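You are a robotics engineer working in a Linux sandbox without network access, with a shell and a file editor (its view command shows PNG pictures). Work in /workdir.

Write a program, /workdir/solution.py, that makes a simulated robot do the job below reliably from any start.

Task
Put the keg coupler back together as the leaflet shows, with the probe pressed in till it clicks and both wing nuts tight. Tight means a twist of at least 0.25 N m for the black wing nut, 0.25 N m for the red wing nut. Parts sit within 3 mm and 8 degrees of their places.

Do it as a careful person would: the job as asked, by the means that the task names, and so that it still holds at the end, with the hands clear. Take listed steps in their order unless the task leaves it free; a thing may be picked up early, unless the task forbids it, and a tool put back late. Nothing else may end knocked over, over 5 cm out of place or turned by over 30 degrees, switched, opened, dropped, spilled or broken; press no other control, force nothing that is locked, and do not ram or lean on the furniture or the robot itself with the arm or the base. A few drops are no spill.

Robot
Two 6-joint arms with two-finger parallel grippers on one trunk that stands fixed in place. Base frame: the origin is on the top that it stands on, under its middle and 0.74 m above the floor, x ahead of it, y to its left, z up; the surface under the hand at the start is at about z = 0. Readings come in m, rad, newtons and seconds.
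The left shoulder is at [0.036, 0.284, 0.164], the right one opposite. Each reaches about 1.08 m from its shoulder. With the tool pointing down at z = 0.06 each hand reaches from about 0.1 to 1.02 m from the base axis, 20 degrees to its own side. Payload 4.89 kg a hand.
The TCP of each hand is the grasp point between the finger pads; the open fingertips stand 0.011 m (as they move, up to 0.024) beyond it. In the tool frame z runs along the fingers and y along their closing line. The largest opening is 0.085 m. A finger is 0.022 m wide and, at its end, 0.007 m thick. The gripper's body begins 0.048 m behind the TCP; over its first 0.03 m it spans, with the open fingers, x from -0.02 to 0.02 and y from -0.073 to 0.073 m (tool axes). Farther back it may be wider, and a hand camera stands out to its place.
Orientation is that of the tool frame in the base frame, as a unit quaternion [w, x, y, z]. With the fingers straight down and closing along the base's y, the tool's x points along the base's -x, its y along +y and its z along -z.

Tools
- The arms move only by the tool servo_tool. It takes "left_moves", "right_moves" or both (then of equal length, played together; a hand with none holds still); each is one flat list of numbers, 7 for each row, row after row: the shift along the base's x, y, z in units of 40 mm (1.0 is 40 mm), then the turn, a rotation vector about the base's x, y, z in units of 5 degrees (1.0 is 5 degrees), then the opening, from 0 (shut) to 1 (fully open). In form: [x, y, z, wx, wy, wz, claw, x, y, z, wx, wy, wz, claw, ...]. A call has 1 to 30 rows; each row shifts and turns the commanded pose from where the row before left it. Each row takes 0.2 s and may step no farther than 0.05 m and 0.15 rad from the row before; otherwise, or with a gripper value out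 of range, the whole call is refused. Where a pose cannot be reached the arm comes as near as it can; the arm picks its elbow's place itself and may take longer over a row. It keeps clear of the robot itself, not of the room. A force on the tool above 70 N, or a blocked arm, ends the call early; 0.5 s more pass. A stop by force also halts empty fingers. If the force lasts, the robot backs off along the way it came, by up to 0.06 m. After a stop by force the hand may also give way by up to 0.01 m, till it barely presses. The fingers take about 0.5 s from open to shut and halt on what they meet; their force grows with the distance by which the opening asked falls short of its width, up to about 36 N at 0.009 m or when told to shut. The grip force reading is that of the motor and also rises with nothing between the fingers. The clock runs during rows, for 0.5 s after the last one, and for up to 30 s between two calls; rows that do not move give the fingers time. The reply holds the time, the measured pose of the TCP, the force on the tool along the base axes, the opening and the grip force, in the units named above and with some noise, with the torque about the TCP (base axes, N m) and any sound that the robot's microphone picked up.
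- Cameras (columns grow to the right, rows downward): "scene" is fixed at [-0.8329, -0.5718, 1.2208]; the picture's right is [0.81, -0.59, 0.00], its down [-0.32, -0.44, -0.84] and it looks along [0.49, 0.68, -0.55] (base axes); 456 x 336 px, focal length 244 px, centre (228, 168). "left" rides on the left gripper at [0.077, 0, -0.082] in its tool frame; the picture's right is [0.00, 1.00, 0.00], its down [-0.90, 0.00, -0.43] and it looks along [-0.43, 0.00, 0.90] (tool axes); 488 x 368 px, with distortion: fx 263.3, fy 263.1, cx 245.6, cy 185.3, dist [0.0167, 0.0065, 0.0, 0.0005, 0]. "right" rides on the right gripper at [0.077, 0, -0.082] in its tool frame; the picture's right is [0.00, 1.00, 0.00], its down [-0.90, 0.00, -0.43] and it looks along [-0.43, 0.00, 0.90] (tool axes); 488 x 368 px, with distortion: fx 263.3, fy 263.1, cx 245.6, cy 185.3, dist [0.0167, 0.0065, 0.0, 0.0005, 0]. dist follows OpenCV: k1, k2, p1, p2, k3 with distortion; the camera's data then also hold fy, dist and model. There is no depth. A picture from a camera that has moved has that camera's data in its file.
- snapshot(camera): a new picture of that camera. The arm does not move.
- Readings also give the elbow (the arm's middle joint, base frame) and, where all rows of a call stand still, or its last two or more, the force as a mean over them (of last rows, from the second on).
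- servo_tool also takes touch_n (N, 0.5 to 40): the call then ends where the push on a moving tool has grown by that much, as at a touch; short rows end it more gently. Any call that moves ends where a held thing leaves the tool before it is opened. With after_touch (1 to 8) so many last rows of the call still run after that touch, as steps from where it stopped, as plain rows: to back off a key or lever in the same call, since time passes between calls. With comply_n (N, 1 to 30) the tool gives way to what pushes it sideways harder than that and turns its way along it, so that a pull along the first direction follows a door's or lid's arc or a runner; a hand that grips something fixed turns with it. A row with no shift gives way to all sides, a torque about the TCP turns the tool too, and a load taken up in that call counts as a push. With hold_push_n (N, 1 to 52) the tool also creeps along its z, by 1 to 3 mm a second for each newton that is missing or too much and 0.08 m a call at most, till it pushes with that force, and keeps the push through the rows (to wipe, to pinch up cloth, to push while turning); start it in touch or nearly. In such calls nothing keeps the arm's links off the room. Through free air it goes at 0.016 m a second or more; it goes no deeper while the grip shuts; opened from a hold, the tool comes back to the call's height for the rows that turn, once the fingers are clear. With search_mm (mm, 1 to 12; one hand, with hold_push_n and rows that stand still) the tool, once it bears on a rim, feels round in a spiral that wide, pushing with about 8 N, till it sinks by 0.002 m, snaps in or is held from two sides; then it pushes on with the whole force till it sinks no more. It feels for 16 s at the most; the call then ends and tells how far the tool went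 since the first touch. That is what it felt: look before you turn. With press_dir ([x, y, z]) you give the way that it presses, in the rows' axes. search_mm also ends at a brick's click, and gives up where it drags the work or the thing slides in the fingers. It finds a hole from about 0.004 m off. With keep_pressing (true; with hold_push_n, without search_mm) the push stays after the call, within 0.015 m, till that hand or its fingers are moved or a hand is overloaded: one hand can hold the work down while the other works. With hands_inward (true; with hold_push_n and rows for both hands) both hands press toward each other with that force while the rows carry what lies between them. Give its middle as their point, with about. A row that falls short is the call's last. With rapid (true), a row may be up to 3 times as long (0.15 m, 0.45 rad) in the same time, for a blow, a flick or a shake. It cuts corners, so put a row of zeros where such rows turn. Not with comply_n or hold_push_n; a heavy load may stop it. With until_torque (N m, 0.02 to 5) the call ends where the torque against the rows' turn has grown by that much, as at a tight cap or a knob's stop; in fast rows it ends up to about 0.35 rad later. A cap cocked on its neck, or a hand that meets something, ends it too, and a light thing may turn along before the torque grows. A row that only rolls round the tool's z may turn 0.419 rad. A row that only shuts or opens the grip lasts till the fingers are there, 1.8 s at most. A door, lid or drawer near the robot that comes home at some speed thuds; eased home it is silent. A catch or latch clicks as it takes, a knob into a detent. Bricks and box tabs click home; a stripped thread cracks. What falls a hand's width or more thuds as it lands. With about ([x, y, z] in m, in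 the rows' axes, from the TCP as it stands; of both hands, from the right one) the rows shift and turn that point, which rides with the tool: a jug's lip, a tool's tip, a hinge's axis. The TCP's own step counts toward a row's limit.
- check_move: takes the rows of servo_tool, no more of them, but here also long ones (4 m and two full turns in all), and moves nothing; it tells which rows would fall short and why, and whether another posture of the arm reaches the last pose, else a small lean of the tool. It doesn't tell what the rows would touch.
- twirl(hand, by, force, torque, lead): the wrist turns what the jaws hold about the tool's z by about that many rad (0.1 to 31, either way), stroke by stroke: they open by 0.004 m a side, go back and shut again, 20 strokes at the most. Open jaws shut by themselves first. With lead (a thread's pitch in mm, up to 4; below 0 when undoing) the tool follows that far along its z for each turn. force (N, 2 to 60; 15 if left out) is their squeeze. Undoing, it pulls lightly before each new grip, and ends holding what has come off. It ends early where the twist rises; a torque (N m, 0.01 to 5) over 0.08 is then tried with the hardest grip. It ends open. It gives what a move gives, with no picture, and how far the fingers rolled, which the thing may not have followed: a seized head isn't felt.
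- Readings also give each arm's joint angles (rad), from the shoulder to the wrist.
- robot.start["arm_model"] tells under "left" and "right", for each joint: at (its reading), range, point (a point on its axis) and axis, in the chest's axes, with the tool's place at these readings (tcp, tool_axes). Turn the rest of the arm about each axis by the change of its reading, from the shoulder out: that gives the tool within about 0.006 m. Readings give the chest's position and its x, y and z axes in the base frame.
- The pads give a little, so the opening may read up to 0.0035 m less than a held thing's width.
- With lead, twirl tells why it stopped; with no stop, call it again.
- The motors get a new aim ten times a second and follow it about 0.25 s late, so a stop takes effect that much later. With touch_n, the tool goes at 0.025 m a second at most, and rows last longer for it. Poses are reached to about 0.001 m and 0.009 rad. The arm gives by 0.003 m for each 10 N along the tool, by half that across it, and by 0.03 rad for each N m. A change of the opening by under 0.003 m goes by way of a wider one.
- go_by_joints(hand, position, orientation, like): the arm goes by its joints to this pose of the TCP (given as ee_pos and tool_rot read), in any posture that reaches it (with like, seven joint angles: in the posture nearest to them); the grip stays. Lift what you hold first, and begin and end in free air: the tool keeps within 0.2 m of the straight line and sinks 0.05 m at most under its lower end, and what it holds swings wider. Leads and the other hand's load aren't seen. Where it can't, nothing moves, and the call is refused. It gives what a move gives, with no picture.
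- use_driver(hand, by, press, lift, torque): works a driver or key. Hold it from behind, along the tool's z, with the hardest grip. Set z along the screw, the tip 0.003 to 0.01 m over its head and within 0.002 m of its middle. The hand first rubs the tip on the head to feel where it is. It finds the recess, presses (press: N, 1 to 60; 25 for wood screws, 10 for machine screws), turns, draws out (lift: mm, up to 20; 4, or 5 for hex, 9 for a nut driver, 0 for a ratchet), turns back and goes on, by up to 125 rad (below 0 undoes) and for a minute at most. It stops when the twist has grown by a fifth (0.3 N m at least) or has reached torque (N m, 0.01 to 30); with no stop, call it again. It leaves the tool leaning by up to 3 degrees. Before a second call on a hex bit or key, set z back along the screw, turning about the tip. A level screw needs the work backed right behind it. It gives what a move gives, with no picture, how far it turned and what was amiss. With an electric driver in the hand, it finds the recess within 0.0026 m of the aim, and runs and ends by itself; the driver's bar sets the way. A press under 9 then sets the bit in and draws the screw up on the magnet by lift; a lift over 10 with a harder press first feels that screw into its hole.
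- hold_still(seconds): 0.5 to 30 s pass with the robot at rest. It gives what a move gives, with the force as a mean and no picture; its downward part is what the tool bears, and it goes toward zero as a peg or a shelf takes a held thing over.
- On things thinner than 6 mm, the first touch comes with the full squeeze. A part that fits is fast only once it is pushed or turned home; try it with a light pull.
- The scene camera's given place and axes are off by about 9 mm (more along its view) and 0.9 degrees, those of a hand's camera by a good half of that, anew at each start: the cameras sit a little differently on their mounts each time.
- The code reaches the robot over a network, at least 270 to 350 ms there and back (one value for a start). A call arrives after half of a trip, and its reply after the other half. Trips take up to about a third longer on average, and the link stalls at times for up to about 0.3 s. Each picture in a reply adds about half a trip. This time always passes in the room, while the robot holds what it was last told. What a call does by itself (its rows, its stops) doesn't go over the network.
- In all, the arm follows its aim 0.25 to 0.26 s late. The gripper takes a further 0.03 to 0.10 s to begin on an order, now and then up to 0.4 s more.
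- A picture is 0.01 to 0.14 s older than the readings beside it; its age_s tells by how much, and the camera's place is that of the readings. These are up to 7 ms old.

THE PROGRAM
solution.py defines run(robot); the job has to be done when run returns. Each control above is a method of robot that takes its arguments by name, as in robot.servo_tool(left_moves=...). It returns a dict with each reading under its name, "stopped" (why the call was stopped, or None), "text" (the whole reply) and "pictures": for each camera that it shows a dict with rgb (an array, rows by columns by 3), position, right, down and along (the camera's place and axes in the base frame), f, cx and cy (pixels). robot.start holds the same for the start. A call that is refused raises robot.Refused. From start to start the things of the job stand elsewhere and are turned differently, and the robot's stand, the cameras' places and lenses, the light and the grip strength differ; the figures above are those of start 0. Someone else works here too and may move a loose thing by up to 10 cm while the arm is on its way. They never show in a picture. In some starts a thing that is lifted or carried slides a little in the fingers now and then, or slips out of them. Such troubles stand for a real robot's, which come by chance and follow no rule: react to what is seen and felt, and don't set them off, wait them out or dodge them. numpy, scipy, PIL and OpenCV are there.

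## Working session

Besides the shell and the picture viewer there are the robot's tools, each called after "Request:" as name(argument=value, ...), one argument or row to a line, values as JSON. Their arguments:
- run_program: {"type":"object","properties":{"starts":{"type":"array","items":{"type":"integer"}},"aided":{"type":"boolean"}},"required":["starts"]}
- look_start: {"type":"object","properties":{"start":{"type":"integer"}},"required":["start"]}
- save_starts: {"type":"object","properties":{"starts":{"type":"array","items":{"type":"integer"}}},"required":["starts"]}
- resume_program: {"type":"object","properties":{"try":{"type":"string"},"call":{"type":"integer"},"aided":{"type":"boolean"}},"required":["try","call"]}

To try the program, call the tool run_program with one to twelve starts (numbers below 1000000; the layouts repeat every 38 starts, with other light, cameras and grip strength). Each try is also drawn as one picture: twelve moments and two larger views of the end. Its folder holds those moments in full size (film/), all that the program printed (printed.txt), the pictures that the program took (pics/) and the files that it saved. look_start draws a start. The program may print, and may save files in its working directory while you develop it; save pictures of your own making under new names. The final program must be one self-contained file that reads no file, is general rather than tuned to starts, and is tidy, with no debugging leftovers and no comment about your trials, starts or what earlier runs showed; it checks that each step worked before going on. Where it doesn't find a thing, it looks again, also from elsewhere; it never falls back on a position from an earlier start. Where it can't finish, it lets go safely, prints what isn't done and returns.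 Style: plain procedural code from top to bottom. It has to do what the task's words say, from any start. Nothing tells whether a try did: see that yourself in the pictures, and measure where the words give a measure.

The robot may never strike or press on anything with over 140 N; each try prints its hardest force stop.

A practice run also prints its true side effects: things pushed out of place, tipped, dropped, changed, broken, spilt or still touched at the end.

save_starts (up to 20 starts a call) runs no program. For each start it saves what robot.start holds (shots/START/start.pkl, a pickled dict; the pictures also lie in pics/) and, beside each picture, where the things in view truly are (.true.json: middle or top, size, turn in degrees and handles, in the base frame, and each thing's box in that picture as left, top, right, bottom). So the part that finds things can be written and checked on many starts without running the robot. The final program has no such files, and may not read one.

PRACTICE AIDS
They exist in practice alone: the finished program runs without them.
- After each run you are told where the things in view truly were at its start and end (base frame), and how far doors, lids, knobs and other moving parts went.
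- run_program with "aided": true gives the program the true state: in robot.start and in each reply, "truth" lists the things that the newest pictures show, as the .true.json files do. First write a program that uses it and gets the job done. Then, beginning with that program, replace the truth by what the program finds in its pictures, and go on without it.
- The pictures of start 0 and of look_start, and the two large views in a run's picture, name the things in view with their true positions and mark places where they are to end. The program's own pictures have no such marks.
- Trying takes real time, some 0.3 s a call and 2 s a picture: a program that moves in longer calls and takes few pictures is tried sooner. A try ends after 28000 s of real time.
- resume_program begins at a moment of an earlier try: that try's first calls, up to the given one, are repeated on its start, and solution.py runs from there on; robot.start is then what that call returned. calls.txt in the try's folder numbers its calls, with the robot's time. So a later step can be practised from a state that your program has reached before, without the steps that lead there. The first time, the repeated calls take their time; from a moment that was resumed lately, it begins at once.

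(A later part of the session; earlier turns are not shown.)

```bash
cd /workdir && cat src/b_vision.py
```

```text
# ---------------------------------------------------------------- what is known of the arms and the room

HANDS = ('left', 'right')
HERE = np.eye(4)
OPEN = 85.0

# The coupler's pose in the robot's base frame.
coupler = np.eye(4)
# For each hand: its camera's pose on it (mount), its commanded pose in the base frame (aim), its commanded opening,
# what it holds (load), the table's colour in its camera and its latest readings.
arms = {hand: {} for hand in HANDS}
# Bodies that stay where they are, by name.
fixtures = {}
# The parts as last seen, each with kind, pose and whether it is fitted.
parts = []


class Mishap(Exception):
    """A step did not go as it should."""


def body_of(part):
    return PARTS[part['kind']]['pieces'], part['pose']


def middle_of(kind, pose):
    top = max(shape['corners'][:, 2].max() for shape in PARTS[kind]['pieces'])
    return apply(pose, (0, 0, top / 2))


def obstacles(but=None):
    return list(fixtures.values()) + [body_of(part) for part in parts if part is not but]


def screens(but=None):
    """The bodies that may hide a part."""
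    return [(STANDS + BODY, HERE), (TABLE, HERE)] + [body_of(part) for part in parts if part['fitted'] and part is not but]


def floor_under(points):
    height = np.zeros(len(points))
    for xs, ys, top in FLOORS:
        height[(points[:, 0] > xs[0]) & (points[:, 0] < xs[1]) & (points[:, 1] > ys[0]) & (points[:, 1] < ys[1])] = top
    return height


def dropped(kind, pose):
    """The pose moved up or down till the part bears on the table, the plate or a block."""
    points = apply(pose, np.vstack([shape['corners'] for shape in PARTS[kind]['pieces']]))
    return raised(pose, (floor_under(points) - points[:, 2]).max())


# ---------------------------------------------------------------- pictures

# Colours, from logarithms of a pixel's ratios to the table's colour: hue and chroma lie round neutral grey.
COLOURS = {
    'retainer': dict(hue=(100, 155), chroma=(0.3, 9)),
    'red nut': dict(hue=(-40, 15), chroma=(0.45, 9)),
    'valve': dict(hue=(-71, -41), chroma=(0.38, 9)),
    'tailpiece': dict(hue=(-97, -70), chroma=(0.42, 9)),
    'black nut': dict(warmth=(-0.07, 0.3), chroma=(-9, 0.8), light=(-9, -0.1)),
    'probe': dict(chroma=(-9, 0.17)),
    'ball': dict(chroma=(-9, 0.17), light=(0.2, 9)),
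    'block': dict(warmth=(-9, -0.15), blueness=(-0.05, 0.3)),
    'paper': dict(warmth=(-0.05, 0.2), blueness=(-0.35, 0.05), light=(0.25, 9)),
}
SOFTNESS = dict(hue=8, chroma=0.1, warmth=0.08, blueness=0.08, light=0.2)


def take_picture(robot, hand):
    picture = robot.snapshot(camera=hand)['pictures'][hand]
    return dict(hand=hand, rgb=picture['rgb'].astype(np.float32), reading=arms[hand]['reading'],
                width=round(arms[hand]['width']), focal=(picture['f'], picture.get('fy', picture['f'])),
                centre=(picture['cx'], picture['cy']), dist=picture.get('dist', np.zeros(5)))


def tool_of(shot):
    return inv(coupler) @ shot['reading']


def camera_of(shot):
    return tool_of(shot) @ arms[shot['hand']]['mount']


def project(shot, points, camera=None):
    local = apply(inv(camera_of(shot) if camera is None else camera), np.atleast_2d(points))
    a, b = (local[:, :2] / np.maximum(local[:, 2:], 5)).T
    k1, k2, p1, p2, k3 = shot['dist']
    r2 = np.minimum(a * a + b * b, 2)
    scale = 1 + r2 * (k1 + r2 * (k2 + r2 * k3))
    bent = np.c_[a * scale + 2 * p1 * a * b + p2 * (r2 + 2 * a * a), b * scale + p1 * (r2 + 2 * b * b) + 2 * p2 * a * b]
    return bent * shot['focal'] + shot['centre']


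def sample(image, pixels, way=cv2.INTER_LINEAR):
    """The image's values at a grid of pixels; zero beyond its border."""
    return cv2.remap(image, pixels.astype(np.float32), None, way)


def cover(shot, bodies):
    """The pixels that these bodies cover."""
    mask = np.zeros(shot['rgb'].shape[:2], np.uint8)
    for pieces, pose in bodies:
        for shape in pieces:
            corners = np.clip(project(shot, apply(pose, shape['corners'])), -4000, 4000)
            cv2.fillConvexPoly(mask, cv2.convexHull(np.round(corners * 8).astype(np.int32)), 1, shift=3)
    return mask


def likeness(shot, colour):
    """How well each pixel has this colour, from 0 to 1."""
    if colour not in shot:
        ratio = np.log((cv2.GaussianBlur(shot['rgb'], (0, 0), 0.6) + 8) / (arms[shot['hand']]['table'] + 8))
        light = ratio[..., 1]
        warmth, blueness = ratio[..., 0] - light - 0.18, ratio[..., 2] - light - 0.22
        traits = dict(light=light, warmth=warmth, blueness=blueness, chroma=np.hypot(warmth, blueness),
                      hue=np.degrees(np.arctan2(blueness, warmth)))
        shares = [np.minimum(traits[name] - low, high - traits[name]) / SOFTNESS[name] + 0.5
                  for name, (low, high) in COLOURS[colour].items()]
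        shot[colour] = np.clip(np.min(shares, axis=0), 0, 1).astype(np.float32)
    return shot[colour]


def lines_of(shot):
    """For each pixel the way across an edge there, as a vector at twice its angle, of length up to 1."""
    if 'lines' not in shot:
        image = cv2.GaussianBlur(shot['rgb'], (0, 0), 0.7)
        across, down = (cv2.Sobel(image, cv2.CV_32F, *order, scale=1 / 8) for order in ((1, 0), (0, 1)))
        doubled = np.dstack([(across ** 2 - down ** 2).sum(2), 2 * (across * down).sum(2)])
        power = norm(doubled, axis=2) + 1e-6
        ridge = np.maximum(np.sqrt(power) - cv2.GaussianBlur(np.sqrt(power), (0, 0), 1.5), 0)
        shot['lines'] = doubled * (ridge / (ridge + 1.5) / power)[..., None]
    return shot['lines']


def floor_grid(middle, reach, step):
    xs, ys = (np.arange(-r, r + step / 2, step) + m for m, r in zip(middle, reach))
    return np.dstack([*np.meshgrid(xs, ys, indexing='ij'), np.zeros((len(xs), len(ys)))])


def mosaic(shots, colour, grid, bodies=()):
    """How well the points of a grid show a colour, over the pictures in which fingers and bodies don't cover them."""
    total, weight = 0, 0.3
    for shot in shots:
        pixels = project(shot, grid.reshape(-1, 3)).reshape(*grid.shape[:2], 2)
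        mask = cover(shot, [(fingers(shot['width']), tool_of(shot)), *bodies])
        seen = sample(1 - cv2.dilate(mask, np.ones((3, 3))).astype(np.float32), pixels)
        total, weight = total + seen * sample(likeness(shot, colour), pixels), weight + seen
    return total / weight


# ---------------------------------------------------------------- fitting a model to pictures

def edge_points(model, pose, shot, bodies, camera=None):
    """The model's edge points that a picture shows: in the model's frame, as pixels, and the normals there."""
    camera = camera_of(shot) if camera is None else camera
    eye = apply(inv(pose), camera[:3, 3])
    rows = [model['marks']]
    for shape in model['pieces']:
        point, _, one, two = shape['edges'].transpose(1, 0, 2)
        facing = [((eye - point) * normal).sum(1) > 0 for normal in (one, two)]
        rows.append(shape['edges'][(facing[0] != facing[1]) | (facing[0] & ((one * two).sum(1) < 0.6)), :2])
    points, ways = np.vstack(rows).transpose(1, 0, 2)
    rays = (points - eye) / norm(points - eye, axis=1, keepdims=True)
    pixels = project(shot, apply(pose, points), camera)
    keep = (abs((rays * ways).sum(1)) < 0.93) & (pixels > 4).all(1) & (pixels < np.array(shot['rgb'].shape[1::-1]) - 5).all(1)
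    keep[keep] = ~hidden(apply(pose, points[keep]), camera[:3, 3],
                         [(model['pieces'], pose), (fingers(shot['width']), tool_of(shot)), *bodies])
    along = project(shot, apply(pose, points + 0.1 * ways), camera)[keep] - pixels[keep]
    return points[keep], pixels[keep], along[:, ::-1] * (-1, 1) / norm(along, axis=1, keepdims=True)


def find_edges(shot, pixels, normals, reach):
    """How far along each normal the likeliest edge lies, and how much it counts."""
    steps = np.arange(-reach - 1, reach + 1.01, 0.5)
    lines = pixels[:, None] + steps[:, None] * normals[:, None]
    sideways = normals[:, None, ::-1] * (-1, 1)
    profile = sum(sample(shot['rgb'], lines + shift * sideways, cv2.INTER_CUBIC) for shift in (-0.7, 0, 0.7)) / 3
    slope = norm(profile[:, 2:] - profile[:, :-2], axis=2)
    before, inner, after = slope[:, :-2], slope[:, 1:-1], slope[:, 2:]
    peaks = np.sqrt(inner) * (inner >= before) * (inner >= after) * np.exp(-0.7 * (steps[2:-2] / reach) ** 2)
    best = np.arange(len(peaks)), peaks.argmax(1)
    fine = (before - after)[best] / np.minimum(2 * (before + after - 2 * inner)[best], -1e-6)
    return steps[2:-2][best[1]] + np.clip(fine, -0.5, 0.5) / 2, np.clip((peaks[best] - 1.3) / 2.5, 0, 1)


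def refine(model, shots, poses_at, spreads, reaches, bodies):
    """The numbers x for which the (model, camera) poses that poses_at(x, shot) gives fit the pictures' edges best.

    Each number is expected within its spread of zero; the edges are sought within each of the reaches in turn."""
    x = np.zeros(len(spreads))
    prior = 1 / np.square(spreads)
    for reach in reaches:
        slopes, offsets, weights = [np.zeros((0, len(x)))], [[]], [[]]
        for shot in shots:
            pose, camera = poses_at(x, shot)
            points, pixels, normals = edge_points(model, pose, shot, bodies, camera)
            if len(points) > 5:
                nudged = [poses_at(x + 0.01 * unit, shot) for unit in np.eye(len(x))]
                slopes.append(np.array([((project(shot, apply(pose, points), camera) - pixels) * normals).sum(1) / 0.01
                                        for pose, camera in nudged]).T)
                offset, weight = find_edges(shot, pixels, normals, reach)
                offsets.append(offset)
                weights.append(weight)
        slopes, offsets, weights = map(np.concatenate, (slopes, offsets, weights))
        step = np.zeros(len(x))
        for scale in np.geomspace(reach, max(reach / 5, 0.35), 6):
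            trust = weights / (1 + ((offsets - slopes @ step) / scale) ** 2)
            step = np.linalg.solve(slopes.T * trust @ slopes + np.diag(prior), slopes.T * trust @ offsets - prior * x)
        x = x + step
    return x


def agreement(model, pose, shots, bodies, colour=None, shifts=np.zeros((1, 3))):
    """How well the pictures bear out the model's edges and colour at this pose, for each of some shifts of it."""
    total, weight = np.zeros(len(shifts)), 10
    for shot in shots:
        _, pixels, normals = edge_points(model, pose, shot, bodies)
        if len(pixels) > 5:
            slides = (project(shot, pose[:3, 3] + shifts) - project(shot, pose[:3, 3]))[:, None]
            doubled = np.c_[normals[:, 0] ** 2 - normals[:, 1] ** 2, 2 * normals.prod(1)]
            score = (sample(lines_of(shot), pixels + slides) * doubled).sum(2).mean(1)
            if colour:
                sides = np.vstack([pixels + 2 * normals, pixels - 2 * normals])
                within = sample(cover(shot, [(model['pieces'], pose)]), sides[None], cv2.INTER_NEAREST)[0] > 0
                signs = np.where(within, 1 / max(within.sum(), 1), -1 / max((~within).sum(), 1))
                score = (score + sample(likeness(shot, colour), sides + slides) @ signs) / 2
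            total, weight = total + score * len(pixels), weight + len(pixels)
    return total / weight


def settle(kind, pose, shots, bodies, spreads, reaches=(3, 2, 1.5), axes=HERE):
    """The part's pose, fitted by shifts and turns about its middle along these axes, and how well it then agrees."""
    pivot = placed(axes, middle_of(kind, pose))

    def pose_at(x):
        return pivot @ frame(x[:3], x[3:]) @ inv(pivot) @ pose

    cameras = {id(shot): camera_of(shot) for shot in shots}
    pose = pose_at(refine(PARTS[kind], shots, lambda x, shot: (pose_at(x), cameras[id(shot)]), spreads, reaches, bodies))
    return pose, agreement(PARTS[kind], pose, shots, bodies, kind)[0]


# ---------------------------------------------------------------- finding the coupler, the leaflet and the parts

# The ways in which each part can rest: its tilt, and its turn about its own axis.
RESTS = {
    'probe': [(0, 0), (180, 0), (90, 90), (84, 0), (100, 0)],
    'ball': [(0, 0)],
    'retainer': [(0, 0), (180, 0), (71, 0)],
    'tailpiece': [(0, 0), (26, 0), (101, 0)],
    'valve': [(0, 0), (180, 0), (68, 0)],
    'black nut': [(0, 0), (180, 0), (90, 60), (90, 120)],
    'red nut': [(0, 0), (180, 0), (90, 60), (90, 120)],
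}
ROUND = ('ball', 'retainer', 'tailpiece', 'valve')
# The heights at which each part's colour shows best from above, and the radius of that patch.
PATCHES = {'probe': ((78, 14), 11), 'ball': ((6,), 5), 'retainer': ((11,), 9), 'tailpiece': ((9,), 9),
           'valve': ((15,), 9), 'black nut': ((14,), 15), 'red nut': ((14,), 15)}
SEEN = 0.3


def find_station(shots):
    """The coupler's rough pose in the robot's base frame, from the two blocks beside it."""
    step = 4
    grid = floor_grid((280, 0), (500, 700), step) + (0, 0, 20)
    blue = mosaic(shots, 'block', grid)
    around = floor_grid((0, 0), (380, 380), step).reshape(-1, 3)
    side = round(len(around) ** 0.5)
    best = (-1, None)
    for angle in range(-180, 180, 2):
        blocks = (floor_under(apply(spin(-angle), around)) > 10).reshape(side, side).astype(np.float32)
        pattern = (blocks - cv2.GaussianBlur(blocks, (0, 0), 4)) / blocks.sum()
        _, score, _, (column, row) = cv2.minMaxLoc(cv2.matchTemplate(blue, pattern, cv2.TM_CCORR))
        if score > best[0]:
            best = (score, placed(spin(angle), grid[row + side // 2, column + side // 2] * (1, 1, 0)))
    if best[0] < 0.1:
        raise Mishap('the coupler is not in sight')
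    return best[1]


def calibrate(shots, reaches):
    """Fit the coupler's pose and both cameras' mounts to the pictures; gives how well the worst picture agrees."""
    def station_at(x):
        return coupler @ frame(x[:3], (0, 0, x[3]))

    def mount_at(x, hand):
        error = x[4:10] if hand == 'left' else x[10:]
        return arms[hand]['mount'] @ frame(error[:3], error[3:])

    x = refine(STATION, shots, lambda x, shot: (HERE, inv(station_at(x)) @ shot['reading'] @ mount_at(x, shot['hand'])),
               (5, 5, 0.1, 2) + (3, 3, 6, 0.4, 0.4, 0.4) * 2, reaches, screens())
    coupler[:] = station_at(x)
    for hand in HANDS:
        arms[hand]['mount'] = mount_at(x, hand)
    return min(agreement(STATION, HERE, [shot], screens())[0] for shot in shots)


def find_leaflet(shots):
    """The standing leaflet as a body, from the line in which its near page meets the table."""
    step = 3
    grid = floor_grid((250, 0), (170, 480), step)
    paper = mosaic(shots, 'paper', grid, [(BODY, HERE)]) > 0.5
    paper = cv2.morphologyEx(paper.astype(np.uint8), cv2.MORPH_CLOSE, np.ones((3, 3)))
    _, labels, stats, _ = cv2.connectedComponentsWithStats(cv2.morphologyEx(paper, cv2.MORPH_OPEN, np.ones((3, 3))))
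    if len(stats) < 2 or stats[1:, cv2.CC_STAT_AREA].max() < 500:
        raise Mishap('the leaflet is not in sight')
    paper = labels == 1 + stats[1:, cv2.CC_STAT_AREA].argmax()
    columns = np.flatnonzero(paper.any(0))
    foot = grid[paper.argmax(0)[columns], columns]
    lines = []
    for angle in np.arange(-30, 30, 0.5):
        local = apply(spin(-angle), foot)
        for front in np.unique(np.round(local[:, 0] / step) * step):
            lines.append((np.sum(abs(local[:, 0] - front) < step), angle, front))
    _, angle, front = max(lines)
    local = apply(spin(-angle), foot)
    ends = local[abs(local[:, 0] - front) < 2 * step, 1]
    middle, half = (ends.min() + ends.max()) / 2, 215 + max(0, 420 - np.ptp(ends)) / 2
    tent = piece([(x, y, z) for x, z in ((-4, 0), (92, 268), (104, 268), (200, 0)) for y in (-half, half)], spacing=6)
    return [tent], spin(angle) @ frame((front, middle, 0))


def sightings(kind, shots, middle, reach):
    """The places in this area that show the part's colour, the clearest first."""
    step = 2.5
    grid = floor_grid(middle, reach, step)
    floor = floor_under(grid.reshape(-1, 3)).reshape(grid.shape[:2])
    heights, radius = PATCHES[kind]
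    label = [piece(np.vstack([rectangle(*LABEL, z) for z in (5, 5.5)]), spacing=50)] if kind == 'red nut' else []
    bodies = [(BODY + label, HERE)] + [body_of(part) for part in parts if part['fitted']]
    free = outside(fixtures['leaflet'][0][0], apply(inv(fixtures['leaflet'][1]), grid.reshape(-1, 3) + (0, 0, 9))) > 5
    found = []
    for height in heights:
        grid[..., 2] = floor + height
        shown = mosaic(shots, kind, grid, bodies)
        patch = cv2.GaussianBlur(shown, (0, 0), 0.6 * radius / step) - cv2.GaussianBlur(shown, (0, 0), 1.8 * radius / step)
        peaks = (patch == cv2.dilate(patch, np.ones((11, 11)))) & (patch > 0.07) & free.reshape(patch.shape)
        found += list(zip(patch[peaks], grid[peaks]))
    return [place for _, place in sorted(found, key=lambda row: -row[0])]


def level(kind, pose):
    """The same pose of a round part, turned about its axis so that its y lies level."""
    if kind not in ROUND:
        return pose
    heading = np.degrees(np.arctan2(pose[1, 2], pose[0, 2])) if 1 < tilt_of(pose) < 179 else 0
    return placed(spin(heading) @ frame(turn=(0, tilt_of(pose), 0)), pose[:3, 3])


def centred(kind, pose, place):
    return frame(place - middle_of(kind, pose)) @ pose


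def identify(kind, place, shots):
    """How a part of this kind would best lie near this place, and how well the pictures bear that out."""
    shots = sorted(shots, key=lambda shot: -len(edge_points(PARTS[kind], frame(place), shot, screens())[0])
                   / norm(camera_of(shot)[:3, 3] - place))[:3]
    shifts = floor_grid((0, 0), (12, 12), 1.5).reshape(-1, 3)
    results = []
    for tilt, roll in RESTS[kind]:
        headings = range(0, 360, 20) if tilt % 180 else [0] if kind in ROUND else range(0, 180, 15)
        tries = []
        for heading in headings:
            pose = dropped(kind, centred(kind, spin(heading) @ frame(turn=(0, tilt, 0)) @ spin(roll), place))
            scores = agreement(PARTS[kind], pose, shots, screens(), kind, shifts)
            tries.append((scores.max(), dropped(kind, frame(shifts[scores.argmax()]) @ pose)))
        for _, pose in sorted(tries, key=lambda row: -row[0])[:2]:
            lean = 6 if tilt else 0.01
            pose, score = settle(kind, pose, shots, screens(), (4, 4, 1, lean, lean, 0.01 if kind == 'ball' else 10))
            results.append((score * (0.9 if tilt else 1), level(kind, pose)))
    return max(results, key=lambda row: row[0])


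def find_parts(shots, wanted, middle, reach, dismissed=()):
    """The loose parts in this area, of the wanted kinds and no more of each than are wanted."""
    candidates = []
    for kind in dict.fromkeys(wanted):
        places = [place for place in sightings(kind, shots, middle, reach)
                  if all(other != kind or norm((place - spot)[:2]) > 15 for other, spot in dismissed)]
        for place in places[:wanted.count(kind) + 3]:
            candidates.append((*identify(kind, place, shots), kind))
            if sum(row[0] > 1.5 * SEEN and row[2] == kind for row in candidates) > wanted.count(kind):
                break
    found = []
    for score, pose, kind in sorted(candidates, key=lambda row: -row[0]):
        if (score > SEEN / 2 and sum(part['kind'] == kind for part in found) < wanted.count(kind)
                and gap(PARTS[kind]['pieces'], pose, [body_of(part) for part in found], 0) > -3):
            found.append(dict(kind=kind, pose=pose, score=score, fitted=False))
    return found
```

```bash
cd /workdir && cat src/c_motion.py; cat dev/hook.py dev/x1.py dev/lib.py dev/t8.py
```

```text
# ---------------------------------------------------------------- moving

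def note(reply):
    """Keep the readings of a reply."""
    for hand in HANDS:
        w, x, y, z = reply[hand + '_tool_rot']
        reading = frame(1000 * np.array(reply[hand + '_ee_pos']), Rotation.from_quat((x, y, z, w)).as_rotvec(degrees=True))
        arms[hand].update(reading=reading, width=1000 * reply[hand + '_width'],
                          force=np.array(reply[hand + '_wrist_force']), twist=reply[hand + '_ft_torque'][2])


def tool_pose(hand):
    return inv(coupler) @ arms[hand]['reading']


def aim_of(hand):
    return inv(coupler) @ arms[hand]['aim']


def pointing(yaw, pitch=0):
    return spin(yaw) @ frame(turn=(0, pitch, 0)) @ DOWN


def numbers_of(pose):
    """A tool's pose as its place, its swing away from straight down and its yaw."""
    turn = Rotation.from_matrix((pose @ DOWN)[:3, :3])
    _, _, z, w = turn.as_quat(canonical=True)
    yaw = 2 * np.degrees(np.arctan2(z, w))
    swing = (turn * Rotation.from_rotvec((0, 0, -yaw), degrees=True)).as_rotvec(degrees=True)
    return np.r_[pose[:3, 3], swing[:2], yaw]


def between(first, second, shares):
    """Poses on the way between two; the yaw never goes round the back, where the wrist has its stop."""
    start, end = numbers_of(first), numbers_of(second)
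    rows = [start + share * (end - start) for share in shares]
    return [frame(row[:3], (*row[3:5], 0)) @ pointing(row[5]) for row in rows]


def steps_for(first, second, length, angle):
    change = numbers_of(second) - numbers_of(first)
    return int(np.ceil(max(norm(change[:3]) / length, norm(change[3:]) / angle, 1)))


def evenly(first, second, length, angle):
    count = steps_for(first, second, length, angle)
    return between(first, second, np.arange(1, count + 1) / count)


def rows_of(hand, poses):
    """The flat list of rows that takes the hand from its aim through these poses."""
    arm = arms[hand]
    poses = [arm['aim']] + [coupler @ pose for pose in poses]
    return [float(value) for first, second in zip(poses, poses[1:])
            for value in (*(second - first)[:3, 3] / 40, *turn_between(first, second) / 5, arm['opening'] / OPEN)]


def servo(robot, hand, poses, **options):
    """Play a row for each pose and two still ones, and keep track of where the hand is then told to be."""
    arm = arms[hand]
    start, goal = arm['aim'], coupler @ poses[-1]
    rows = rows_of(hand, poses + poses[-1:] * 2)
    text = ''
    for first in range(0, len(rows), 210):
        reply = robot.servo_tool(**{hand + '_moves': rows[first:first + 210]}, **options)
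        text += reply['text']
        if reply['stopped']:
            break
    note(reply)
    way = (goal - start)[:3, 3]
    if reply['stopped'] and 'touch_n' in options and norm(way) > 0.1:
        arm['aim'] = placed(goal, start[:3, 3] + way * (way @ (arm['reading'] - start)[:3, 3]) / (way @ way))
    elif reply['stopped'] or 'hold_push_n' in options or norm((goal - arm['reading'])[:3, 3]) > 12:
        arm['aim'] = arm['reading']
    elif norm(arm['force']) < 2.5 and norm(way) > 3:
        arm['aim'] = between(goal, arm['reading'], [0.25])[0]
    else:
        arm['aim'] = goal
    return dict(stopped=reply['stopped'], text=text)


def eased(first, second, pace):
    """Poses from one to the other that gather speed and slow down."""
    count = steps_for(first, second, pace, 8)
    speeds = np.convolve(np.ones(count), (0.4, 0.4, 0.2))
    return between(first, second, np.cumsum(speeds) / count)


def glide(robot, hand, *stops, pace=48):
    """Go through free air by these poses."""
    for _ in range(2):
        poses = [pose for leg in zip((aim_of(hand), *stops), stops) if steps_for(*leg, 0.1, 0.1) > 1
                 for pose in eased(*leg, pace)]
        stopped = poses and servo(robot, hand, poses)['stopped']
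        if stopped:
            raise Mishap(f'the {hand} hand stopped: {stopped}')
        if steps_for(tool_pose(hand), stops[-1], 4, 2) == 1:
            return
        stops = stops[-1:]
    raise Mishap(f'the {hand} hand fell short')


def feel(robot, hand, goal, force, step=2):
    """Go slowly to a pose, or till the hand meets this force."""
    return servo(robot, hand, evenly(aim_of(hand), goal, step, 2), touch_n=force)


def set_opening(robot, hand, opening):
    arms[hand]['opening'] = float(np.clip(opening, 0, OPEN))
    servo(robot, hand, [aim_of(hand)])


def clearance(hand, poses, bodies, enough, widths=None, load=None):
    """The least gap between the hand, with what it holds, and the bodies, over these poses."""
    pieces = fingers(*(widths or (round(arms[hand]['width']),))) + PALM
    for pose in poses:
        enough = gap(pieces, pose, bodies, enough)
        if load:
            enough = gap(PARTS[load['kind']]['pieces'], pose @ load['pose'], bodies, enough)
        if enough < 0:
            break
    return enough


def in_reach(robot, hand, stops):
    """Whether the arm can go through these poses from where it is."""
    legs = list(zip([aim_of(hand)] + stops, stops))
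    counts = np.array([steps_for(*leg, 60, 20) for leg in legs])
    counts = np.minimum(counts, 1 + counts * (30 - len(legs)) // counts.sum())
    poses = [pose for leg, count in zip(legs, counts) for pose in between(*leg, np.arange(1, count + 1) / count)]
    try:
        return 'every row is in reach' in robot.check_move(**{hand + '_moves': rows_of(hand, poses)})['text']
    except robot.Refused:
        return False


def way_to(robot, hand, goal, widths=None, load=None, then=()):
    """The stops of a way up, across and down to the goal and on, or None.

    It runs as low as clears all known things and any loose thing that may have been moved."""
    start = aim_of(hand)
    bodies = obstacles() + [(TABLE, frame((0, 0, 90)))]
    aside = apply(inv(coupler), (210, 200 if hand == 'left' else -200, 0))
    for corners in ([start, goal], [start, placed(start, aside), placed(goal, aside), goal]):
        for lift in range(0, 300, 25):
            over = [raised(pose, max(start[2, 3], goal[2, 3]) + lift - pose[2, 3]) for pose in corners]
            poses = over[:1] + [pose for leg in zip(over, over[1:]) for pose in evenly(*leg, 25, 12)]
            if clearance(hand, poses, bodies, 12, widths, load) >= 12:
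                if in_reach(robot, hand, over + [goal, *then]):
                    return over + [goal]
                break
    return None


def travel(robot, hand, goal):
    load = arms[hand]['load']
    way = way_to(robot, hand, goal, load=load)
    if not way:
        raise Mishap(f'no way is free for the {hand} hand')
    glide(robot, hand, *way, pace=30 if load else 48)


def rest_pose(hand):
    return inv(coupler) @ placed(DOWN, (300, 440 if hand == 'left' else -440, 330))


def call_on(robot, hand):
    """Give this hand the room: the other one goes to its side."""
    other = HANDS[hand == 'left']
    if norm((aim_of(other) - rest_pose(other))[:3, 3]) > 20:
        travel(robot, other, rest_pose(other))


def best_first(options, extra_cost):
    """Yield (cost, option) pairs' options, cheapest first, working out extra costs only as needed; None rules one out."""
    heap = [(cost, number, False, option) for number, (cost, option) in enumerate(options)]
    heapq.heapify(heap)
    while heap:
        cost, number, final, option = heapq.heappop(heap)
        if final:
            yield option
        elif (extra := extra_cost(option)) is not None:
            heapq.heappush(heap, (cost + extra, number, True, option))


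# ---------------------------------------------------------------- looking

STRAIGHT_DOWN = 25.5
# Overviews for the left hand, mirrored for the right: the point looked at in the base frame, yaw, pitch and distance.
FIRST_VIEWS = [(250, 300, 0, STRAIGHT_DOWN, 430), (420, 130, 0, 0, 480), (190, 80, 0, STRAIGHT_DOWN, 430)]


def view_pose(target, yaw, pitch, distance):
    """The tool's pose at which its camera looks at the target from this far."""
    camera = pointing(yaw, pitch) @ CAMERA
    return placed(camera, np.array(target) - distance * camera[:3, 2]) @ inv(CAMERA)


def look_at(robot, hand, target, yaw, pitch, distance, earlier=(), but=None):
    """A picture of the target, from a free pose near the one asked that sees it and differs from earlier ones."""
    target = np.array(target, float)
    around = target + np.vstack([circle(8, 4, count=6), (0, 0, 0)])
    bodies = obstacles() + [(TABLE, frame((0, 0, 90)))]

    def extra_cost(pose):
        camera = pose @ CAMERA
        if (any(camera[:3, 2] @ camera_of(shot)[:3, 2] > 0.94 for shot in earlier)
                or clearance(hand, [pose, raised(pose, 50)], bodies, 14, (OPEN,)) < 14):
            return None
        return 10 * hidden(around, camera[:3, 3], obstacles(but)).mean()

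    options = [(abs(new_yaw - yaw) / 60 + abs(new_pitch - pitch) / 20 + farther / 40,
                view_pose(target, new_yaw, new_pitch, distance + farther))
               for new_yaw in {yaw, *range(-150, 151, 30)} for new_pitch in {pitch, -15, 0, STRAIGHT_DOWN, 45}
               for farther in (0, 25, 50, 100, 150)]
    for pose in itertools.islice(best_first(options, extra_cost), 40):
        if way := way_to(robot, hand, pose, (OPEN,)):
            arms[hand]['opening'] = OPEN
            glide(robot, hand, *way)
            return take_picture(robot, hand)
    raise Mishap(f'the {hand} hand has no view of the place')


def overview(robot, views):
    """Pictures of the whole table from high above, with both hands."""
    shots = []
    for hand, side in zip(HANDS, (1, -1)):
        call_on(robot, hand)
        arms[hand]['opening'] = OPEN
        for x, y, yaw, pitch, distance in views:
            pose = inv(coupler) @ view_pose((x, side * y, 0), side * yaw, pitch, distance)
            if way := way_to(robot, hand, pose):
                glide(robot, hand, *way)
                shots.append(take_picture(robot, hand))
    return shots


def get_bearings(robot):
    """Find the coupler and the leaflet and calibrate both cameras; gives the pictures taken."""
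    note(robot.start)
    for hand in HANDS:
        arms[hand].update(aim=arms[hand]['reading'], mount=CAMERA, opening=OPEN, load=None)
        glide(robot, hand, raised(aim_of(hand), max(0, 380 - aim_of(hand)[2, 3])))
    fixtures['table'] = (TABLE, HERE)
    shots = overview(robot, FIRST_VIEWS)
    for hand in HANDS:
        pixels = np.vstack([shot['rgb'][20:230, 60:-60].reshape(-1, 3) for shot in shots if shot['hand'] == hand])
        arms[hand]['table'] = np.median(pixels, axis=0)
    coupler[:] = find_station(shots)
    calibrate(shots, (8, 6, 4, 3, 2, 2))
    fixtures.update(station=(STANDS + BODY, HERE), leaflet=find_leaflet(shots), mast=(MAST, inv(coupler)))
    for hand, side in (('right', -1), ('left', 1)):
        call_on(robot, hand)
        for y, yaw, pitch, distance in ((-60, 60 * side, STRAIGHT_DOWN, 200), (0, 0, STRAIGHT_DOWN, 170),
                                        (0, 0, -5, 150), (40, -70 * side, 5, 170)):
            shots.append(look_at(robot, hand, (0, y, 105), yaw, pitch, distance))
            calibrate(shots, (8, 5, 3, 2))
    fit = calibrate(shots, (2, 1.5, 1.5))
    print(fit, coupler[:3, 3])
    return shots


# ---- development hook
import pickle as _pk, time as _tm
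_take = take_picture
_state = dict(n=0, t0=_tm.time())
def take_picture(robot, hand):
    class R:
        def snapshot(self, camera):
            r = robot.snapshot(camera=camera); _state['truth'] = r.get('truth'); return r
    shot = _take(R(), hand)
    shot['n'] = _state['n']; shot['truth'] = _state.get('truth'); _state['n'] += 1
    import inspect
    shot['by'] = [f.function for f in inspect.stack()[1:4]]
    _pk.dump(dict(shot, rgb=shot['rgb'].astype('u1'), arms=arms, coupler=coupler, parts=parts, leaflet=fixtures.get('leaflet')), open('s%03d.pkl' % shot['n'], 'wb'))
    return shot
_note = note
def note(reply):
    _note(reply)
    if reply.get('truth'): _state['truth'] = reply['truth']
    _state['clock'] = reply['clock']; _state['reply'] = reply

NAMES = {'check ball': 'ball', 'ball retainer': 'retainer', 'brass tailpiece': 'tailpiece', 'gas check valve': 'valve', 'black wing nut': 'black nut', 'red wing nut': 'red nut', 'coupler probe': 'probe'}
def run(robot):
    shots = get_bearings(robot)
    print('cal', _state['clock'], round(_tm.time() - _state['t0']))
    T = {}
    for s in shots:
        for t in s['truth']:
            if t['name'] in NAMES: T[t['name'], t['centre'][0] // .03, t['centre'][1] // .03] = t
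    for t in sorted(T.values(), key=lambda t: -t['centre'][1]):
        hand = 'left' if t['centre'][1] > 0 else 'right'
        call_on(robot, hand)
        c = apply(inv(coupler), np.array(t['centre']) * 1000)
        try:
            a = look_at(robot, hand, c, 0, STRAIGHT_DOWN, 220)
            look_at(robot, hand, c, 0, -15, 200, [a])
        except Mishap as e: print(t['name'], e)
    print('end', _state['clock'], round(_tm.time() - _state['t0']))
import pickle, glob, time, sys, json
import numpy as np
np.set_printoptions(suppress=True, linewidth=200)
for _f in sorted(glob.glob('src/[a-z]_*.py')): exec(open(_f).read())
NAMES = {'check ball': 'ball', 'ball retainer': 'retainer', 'brass tailpiece': 'tailpiece', 'gas check valve': 'valve', 'black wing nut': 'black nut', 'red wing nut': 'red nut', 'coupler probe': 'probe'}
def shots_of(d):
    S=[pickle.load(open(f,'rb')) for f in sorted(glob.glob(d+'/s???.pkl'))]
    for s in S: s['rgb']=s['rgb'].astype('f')
    restore(S[-1]); return S
def restore(s):
    arms.update(s['arms']); coupler[:]=s['coupler']; parts[:]=s['parts']
    fixtures.update(table=(TABLE,HERE),station=(STANDS+BODY,HERE),leaflet=s['leaflet'],mast=(MAST, inv(coupler)))
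def overlay(shot,items,centre=None,half=50,sc=3,text=''):
    im=cv2.resize(shot['rgb'][:,:,::-1],None,fx=sc,fy=sc,interpolation=cv2.INTER_CUBIC).clip(0,255); im=(255*(im/255.)**.75).astype('u1')
    for model,pose in items:
        for u,v in (edge_points(model,pose,shot,[(STANDS+BODY,HERE)])[1]+.5)*sc-.5:
            if 0<=v<im.shape[0]-1 and 0<=u<im.shape[1]-1: im[int(round(v)),int(round(u))]=(0,255,255) if model is not PARTS['tailpiece'] and model is not PARTS['valve'] else (255,255,0)
    if centre is not None:
        u,v=np.clip(project(shot,centre)[0].round().astype(int),0,(487,367)); im=cv2.copyMakeBorder(im,*[half*sc]*4,0)[v*sc:(v+2*half)*sc,u*sc:(u+2*half)*sc]
    im=im[::-1,::-1].copy(); cv2.putText(im,text,(2,10),0,.35,(255,255,255)); return im
def sheet(ims,cols,out='v/a.png'):
    ims=list(ims)
    while len(ims)%cols: ims.append(0*ims[0])
    cv2.imwrite(out,np.vstack([np.hstack(ims[i:i+cols]) for i in range(0,len(ims),cols)]))

def truth_of(shots):
    T={}
    for s in shots:
        for t in s['truth'] or []:
            if t['name'] in NAMES:
                c=apply(inv(coupler),np.array(t['centre'])*1000); k=NAMES[t['name']]
                T[k,int(t['centre'][0]*1000)//9,int(t['centre'][1]*1000)//9]=(k,c,t['yaw'],t['tilt'])
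    return list(T.values())
def versus(kind,pose,T):
    m=middle_of(kind,pose); c=[t for t in T if t[0]==kind]
    if not c: return m*np.nan,0,0
    t=min(c,key=lambda t:norm(t[1]-m))
    return m-t[1],tilt_of(pose)-t[3],0 if kind in ROUND else (heading_of(pose)-t[2]+90)%180-90
ALL=['probe','ball','retainer','tailpiece','black nut','valve','tailpiece','red nut']
exec(open('dev/lib.py').read())
for d in sys.argv[1:]:
    S=shots_of(d); sv=[x for x in S if 'get_bearings' in x['by']]; T=truth_of(sv); t=time.time()
    F=find_parts(sv,ALL,apply(inv(coupler),(260,0,0))[:2],(290,520))
    print(d,round(time.time()-t),len(F),' '.join('%s %.2f e%.1f%s|'%(p['kind'][:4],p['score'],norm(v[0]),'' if abs(v[1])<8 and abs(v[2])<8 else ' T%d Y%d'%v[1:]) for p in F for v in [versus(p['kind'],p['pose'],T)]))
```

```bash
cd /workdir && ls runs | tail -30; ls runs/018_start6 | head -50; ls start0/pics; ls v | head -50
```

```text
005_start16
005_start17
005_start18
005_start19
006_start7
007_start7
008_start7
009_start7
010_start7
011_start7
012_start7
013_start7
014_start7
015_start7
016_start6
016_start8
017_start6
017_start8
018_start0
018_start11
018_start13
018_start14
018_start17
018_start18
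018_start19
018_start3
018_start5
018_start6
018_start8
018_start9
calls.txt
film
film.png
pics
printed.txt
s000.pkl
s001.pkl
s002.pkl
s003.pkl
s004.pkl
s005.pkl
s006.pkl
s007.pkl
s008.pkl
s009.pkl
s010.pkl
s011.pkl
s012.pkl
s013.pkl
s014.pkl
s015.pkl
s016.pkl
s017.pkl
s018.pkl
s019.pkl
s020.pkl
s021.pkl
s022.pkl
s023.pkl
s024.pkl
s025.pkl
s026.pkl
s027.pkl
solution.py
000_left.json
000_left.png
000_right.json
000_right.png
000_scene.json
000_scene.png
a.png
b.png
```

View /workdir/start0/pics/000_left.png

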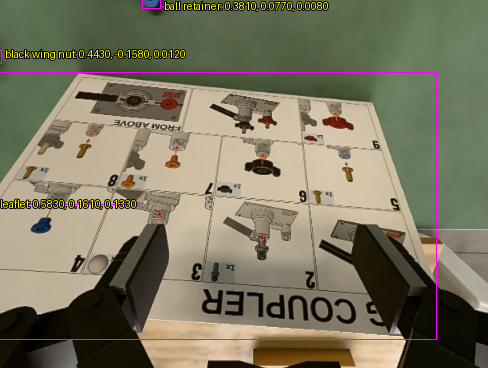

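```bash
cd /workdir && cat src/a_geometry.py src/b_vision.py src/c_motion.py dev/hook.py dev/x1.py > solution.py && python -c "import solution"
```

```text
(no output)
```

Request:
run_program(
  starts=[0,3,5,18,9,11,14,17],
  aided=true,
)

```text
start 0: the program ran to its end; ended at 162 s after 106 calls; force stops 0; side effects: none; picture: runs/019_start0/film.png
truly, at the start (base frame, m): ball retainer middle [0.381, 0.077, 0.008], turned 91.0 degrees; black wing nut middle [0.443, -0.158, 0.012], turned 160.0 degrees; leaflet middle [0.583, 0.161, 0.133], turned -95.0 degrees
truly, at the end (base frame, m): check ball middle [0.18, -0.114, 0.006], turned -154.0 degrees; ball retainer middle [0.381, 0.077, 0.008], turned 91.0 degrees; brass tailpiece middle [0.268, 0.015, 0.023], turned 31.0 degrees; brass tailpiece middle [0.355, 0.24, 0.018], turned -172.0 degrees; coupler probe middle [0.224, -0.261, 0.04], turned 153.0 degrees; black wing nut middle [0.443, -0.158, 0.012], turned 160.0 degrees; red wing nut middle [0.19, 0.141, 0.012], turned -30.0 degrees
0.5173520531982797 [315.0756466   40.23673911  -0.4674138 ]
cal 81.7 121
end 161.3 198

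start 3: the program ran to its end; ended at 164 s after 101 calls; force stops 0; side effects: none; picture: runs/019_start3/film.png
truly, at the start (base frame, m): red wing nut middle [0.402, 0.052, 0.012], turned -45.0 degrees; leaflet middle [0.582, -0.043, 0.133], turned -97.0 degrees; spirit level middle [0.85, 0.0, 0.046], turned 90.0 degrees
truly, at the end (base frame, m): check ball middle [0.382, -0.098, 0.006], turned 161.0 degrees; ball retainer middle [0.247, -0.299, 0.008], turned 161.0 degrees; brass tailpiece middle [0.278, -0.171, 0.018], turned -14.0 degrees; red wing nut middle [0.402, 0.052, 0.012], turned -45.0 degrees; leaflet middle [0.582, -0.043, 0.133], turned -97.0 degrees
0.5342277918248801 [ 3.15199160e+02 -9.78099737e+00 -1.30056328e-01]
cal 81.9 133
end 163.4 217

start 5: the program ran to its end; ended at 167 s after 110 calls; force stops 0; side effects: none; picture: runs/019_start5/film.png
truly, at the start (base frame, m): coupler probe middle [0.413, -0.255, 0.04], turned -101.0 degrees; red wing nut middle [0.406, 0.012, 0.012], turned 146.0 degrees; leaflet middle [0.592, 0.02, 0.133], turned -98.0 degrees; spirit level middle [0.85, 0.0, 0.046], turned 90.0 degrees
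truly, at the end (base frame, m): check ball middle [0.263, -0.344, 0.006], turned 8.0 degrees; ball retainer middle [0.366, -0.169, 0.008], turned 121.0 degrees; brass tailpiece middle [0.351, -0.359, 0.018], turned 178.0 degrees; gas check valve middle [0.338, 0.059, 0.016], turned -44.0 degrees; brass tailpiece middle [0.311, 0.124, 0.018], turned -106.0 degrees; coupler probe middle [0.413, -0.255, 0.04], turned -101.0 degrees; red wing nut middle [0.406, 0.012, 0.012], turned 146.0 degrees
0.5382608305821993 [ 3.15126186e+02 -9.76947322e+00 -3.48050348e-02]
cal 81.3 133
end 166.0 222

start 18: the program ran to its end; ended at 168 s after 100 calls; force stops 0; side effects: none; picture: runs/019_start18/film.png
truly, at the start (base frame, m): coupler probe middle [0.431, -0.038, 0.04], turned 155.0 degrees; leaflet middle [0.589, 0.012, 0.133], turned -84.0 degrees; spirit level middle [0.85, 0.05, 0.046], turned 90.0 degrees
truly, at the end (base frame, m): check ball middle [0.355, -0.157, 0.006], turned 16.0 degrees; ball retainer middle [0.391, 0.015, 0.008], turned 56.0 degrees; brass tailpiece middle [0.379, -0.248, 0.018], turned -136.0 degrees; gas check valve middle [0.151, 0.185, 0.011], turned 171.0 degrees; brass tailpiece middle [0.233, -0.017, 0.008], turned 92.0 degrees; coupler probe middle [0.431, -0.038, 0.04], turned 155.0 degrees; black wing nut middle [0.113, -0.074, 0.012], turned -82.0 degrees; red wing nut middle [0.161, 0.006, 0.012], turned 53.0 degrees; leaflet middle [0.589, 0.012, 0.133], turned -84.0 degrees
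0.18495353932390252 [315.29964222  40.17142127  -0.71730391]
cal 85.7 119
end 166.8 196

start 9: the program ran to its end; ended at 165 s after 102 calls; force stops 0; side effects: none; picture: runs/019_start9/film.png
truly, at the start (base frame, m): coupler probe middle [0.404, -0.31, 0.04], turned 140.0 degrees; black wing nut middle [0.307, 0.129, 0.012], turned -77.0 degrees; leaflet middle [0.48, 0.083, 0.133], turned -98.0 degrees; spirit level middle [0.75, 0.05, 0.046], turned 90.0 degrees
truly, at the end (base frame, m): ball retainer middle [0.1, 0.018, 0.008], turned 30.0 degrees; brass tailpiece middle [0.276, -0.03, 0.018], turned 8.0 degrees; gas check valve middle [0.062, 0.069, 0.011], turned -77.0 degrees; brass tailpiece middle [0.139, 0.009, 0.018], turned 80.0 degrees; coupler probe middle [0.404, -0.31, 0.04], turned 140.0 degrees; black wing nut middle [0.307, 0.129, 0.012], turned -77.0 degrees; red wing nut middle [0.137, 0.211, 0.012], turned -9.0 degrees; leaflet middle [0.48, 0.083, 0.133], turned -98.0 degrees
0.6066843937920953 [ 2.15109921e+02  4.00407324e+01 -1.91849289e-02]
cal 82.5 133
end 164.9 218

start 11: the program ran to its end; ended at 169 s after 101 calls; force stops 0; side effects: none; picture: runs/019_start11/film.png
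truly, at the start (base frame, m): ball retainer middle [0.321, -0.164, 0.008], turned -81.0 degrees; gas check valve middle [0.348, 0.199, 0.011], turned 95.0 degrees; coupler probe middle [0.068, -0.099, 0.04], turned 68.0 degrees; black wing nut middle [0.382, -0.119, 0.012], turned 129.0 degrees; red wing nut middle [0.13, 0.103, 0.012], turned -141.0 degrees; leaflet middle [0.552, 0.086, 0.133], turned -93.0 degrees
truly, at the end (base frame, m): ball retainer middle [0.321, -0.164, 0.008], turned -81.0 degrees; brass tailpiece middle [0.264, -0.318, 0.018], turned -117.0 degrees; gas check valve middle [0.348, 0.199, 0.011], turned 95.0 degrees; brass tailpiece middle [0.298, 0.23, 0.018], turned 125.0 degrees; coupler probe middle [0.068, -0.099, 0.04], turned 68.0 degrees; black wing nut middle [0.382, -0.119, 0.012], turned 129.0 degrees; red wing nut middle [0.13, 0.103, 0.012], turned -141.0 degrees
0.5796394161866288 [265.01248225  89.98442759  -0.42084732]
cal 85.2 133
end 168.7 218

start 14: the program ran to its end; ended at 162 s after 104 calls; force stops 0; side effects: none; picture: runs/019_start14/film.png
truly, at the start (base frame, m): brass tailpiece middle [0.409, -0.108, 0.018], turned -160.0 degrees; leaflet middle [0.584, -0.038, 0.133], turned -97.0 degrees; spirit level middle [0.85, 0.05, 0.046], turned 90.0 degrees
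truly, at the end (base frame, m): check ball middle [0.208, -0.151, 0.006], turned 76.0 degrees; ball retainer middle [0.259, -0.166, 0.008], turned -152.0 degrees; brass tailpiece middle [0.409, -0.108, 0.018], turned -160.0 degrees; brass tailpiece middle [0.276, -0.08, 0.018], turned -138.0 degrees; coupler probe middle [0.162, -0.225, 0.04], turned -25.0 degrees; black wing nut middle [0.214, -0.051, 0.012], turned 129.0 degrees; red wing nut middle [0.031, 0.106, 0.012], turned -144.0 degrees
0.47848795022893365 [315.19378853  40.08869917  -0.68233092]
cal 82.3 118
end 161.8 194

start 17: the program ran to its end; ended at 154 s after 99 calls; force stops 0; side effects: none; picture: runs/019_start17/film.png
truly, at the start (base frame, m): ball retainer middle [0.413, -0.065, 0.008], turned 100.0 degrees; gas check valve middle [0.385, -0.062, 0.007], turned -127.0 degrees; black wing nut middle [0.423, -0.32, 0.012], turned -148.0 degrees; leaflet middle [0.592, -0.005, 0.133], turned -87.0 degrees
truly, at the end (base frame, m): check ball middle [0.22, -0.124, 0.006], turned 44.0 degrees; brass tailpiece middle [0.227, -0.046, 0.018], turned 157.0 degrees; black wing nut middle [0.423, -0.32, 0.012], turned -148.0 degrees; red wing nut middle [0.19, 0.119, 0.012], turned 60.0 degrees; leaflet middle [0.592, -0.005, 0.133], turned -87.0 degrees
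0.5312089170474353 [ 3.15245142e+02 -5.99265143e+01 -1.57677381e-01]
cal 77.8 120
end 153.0 194
```

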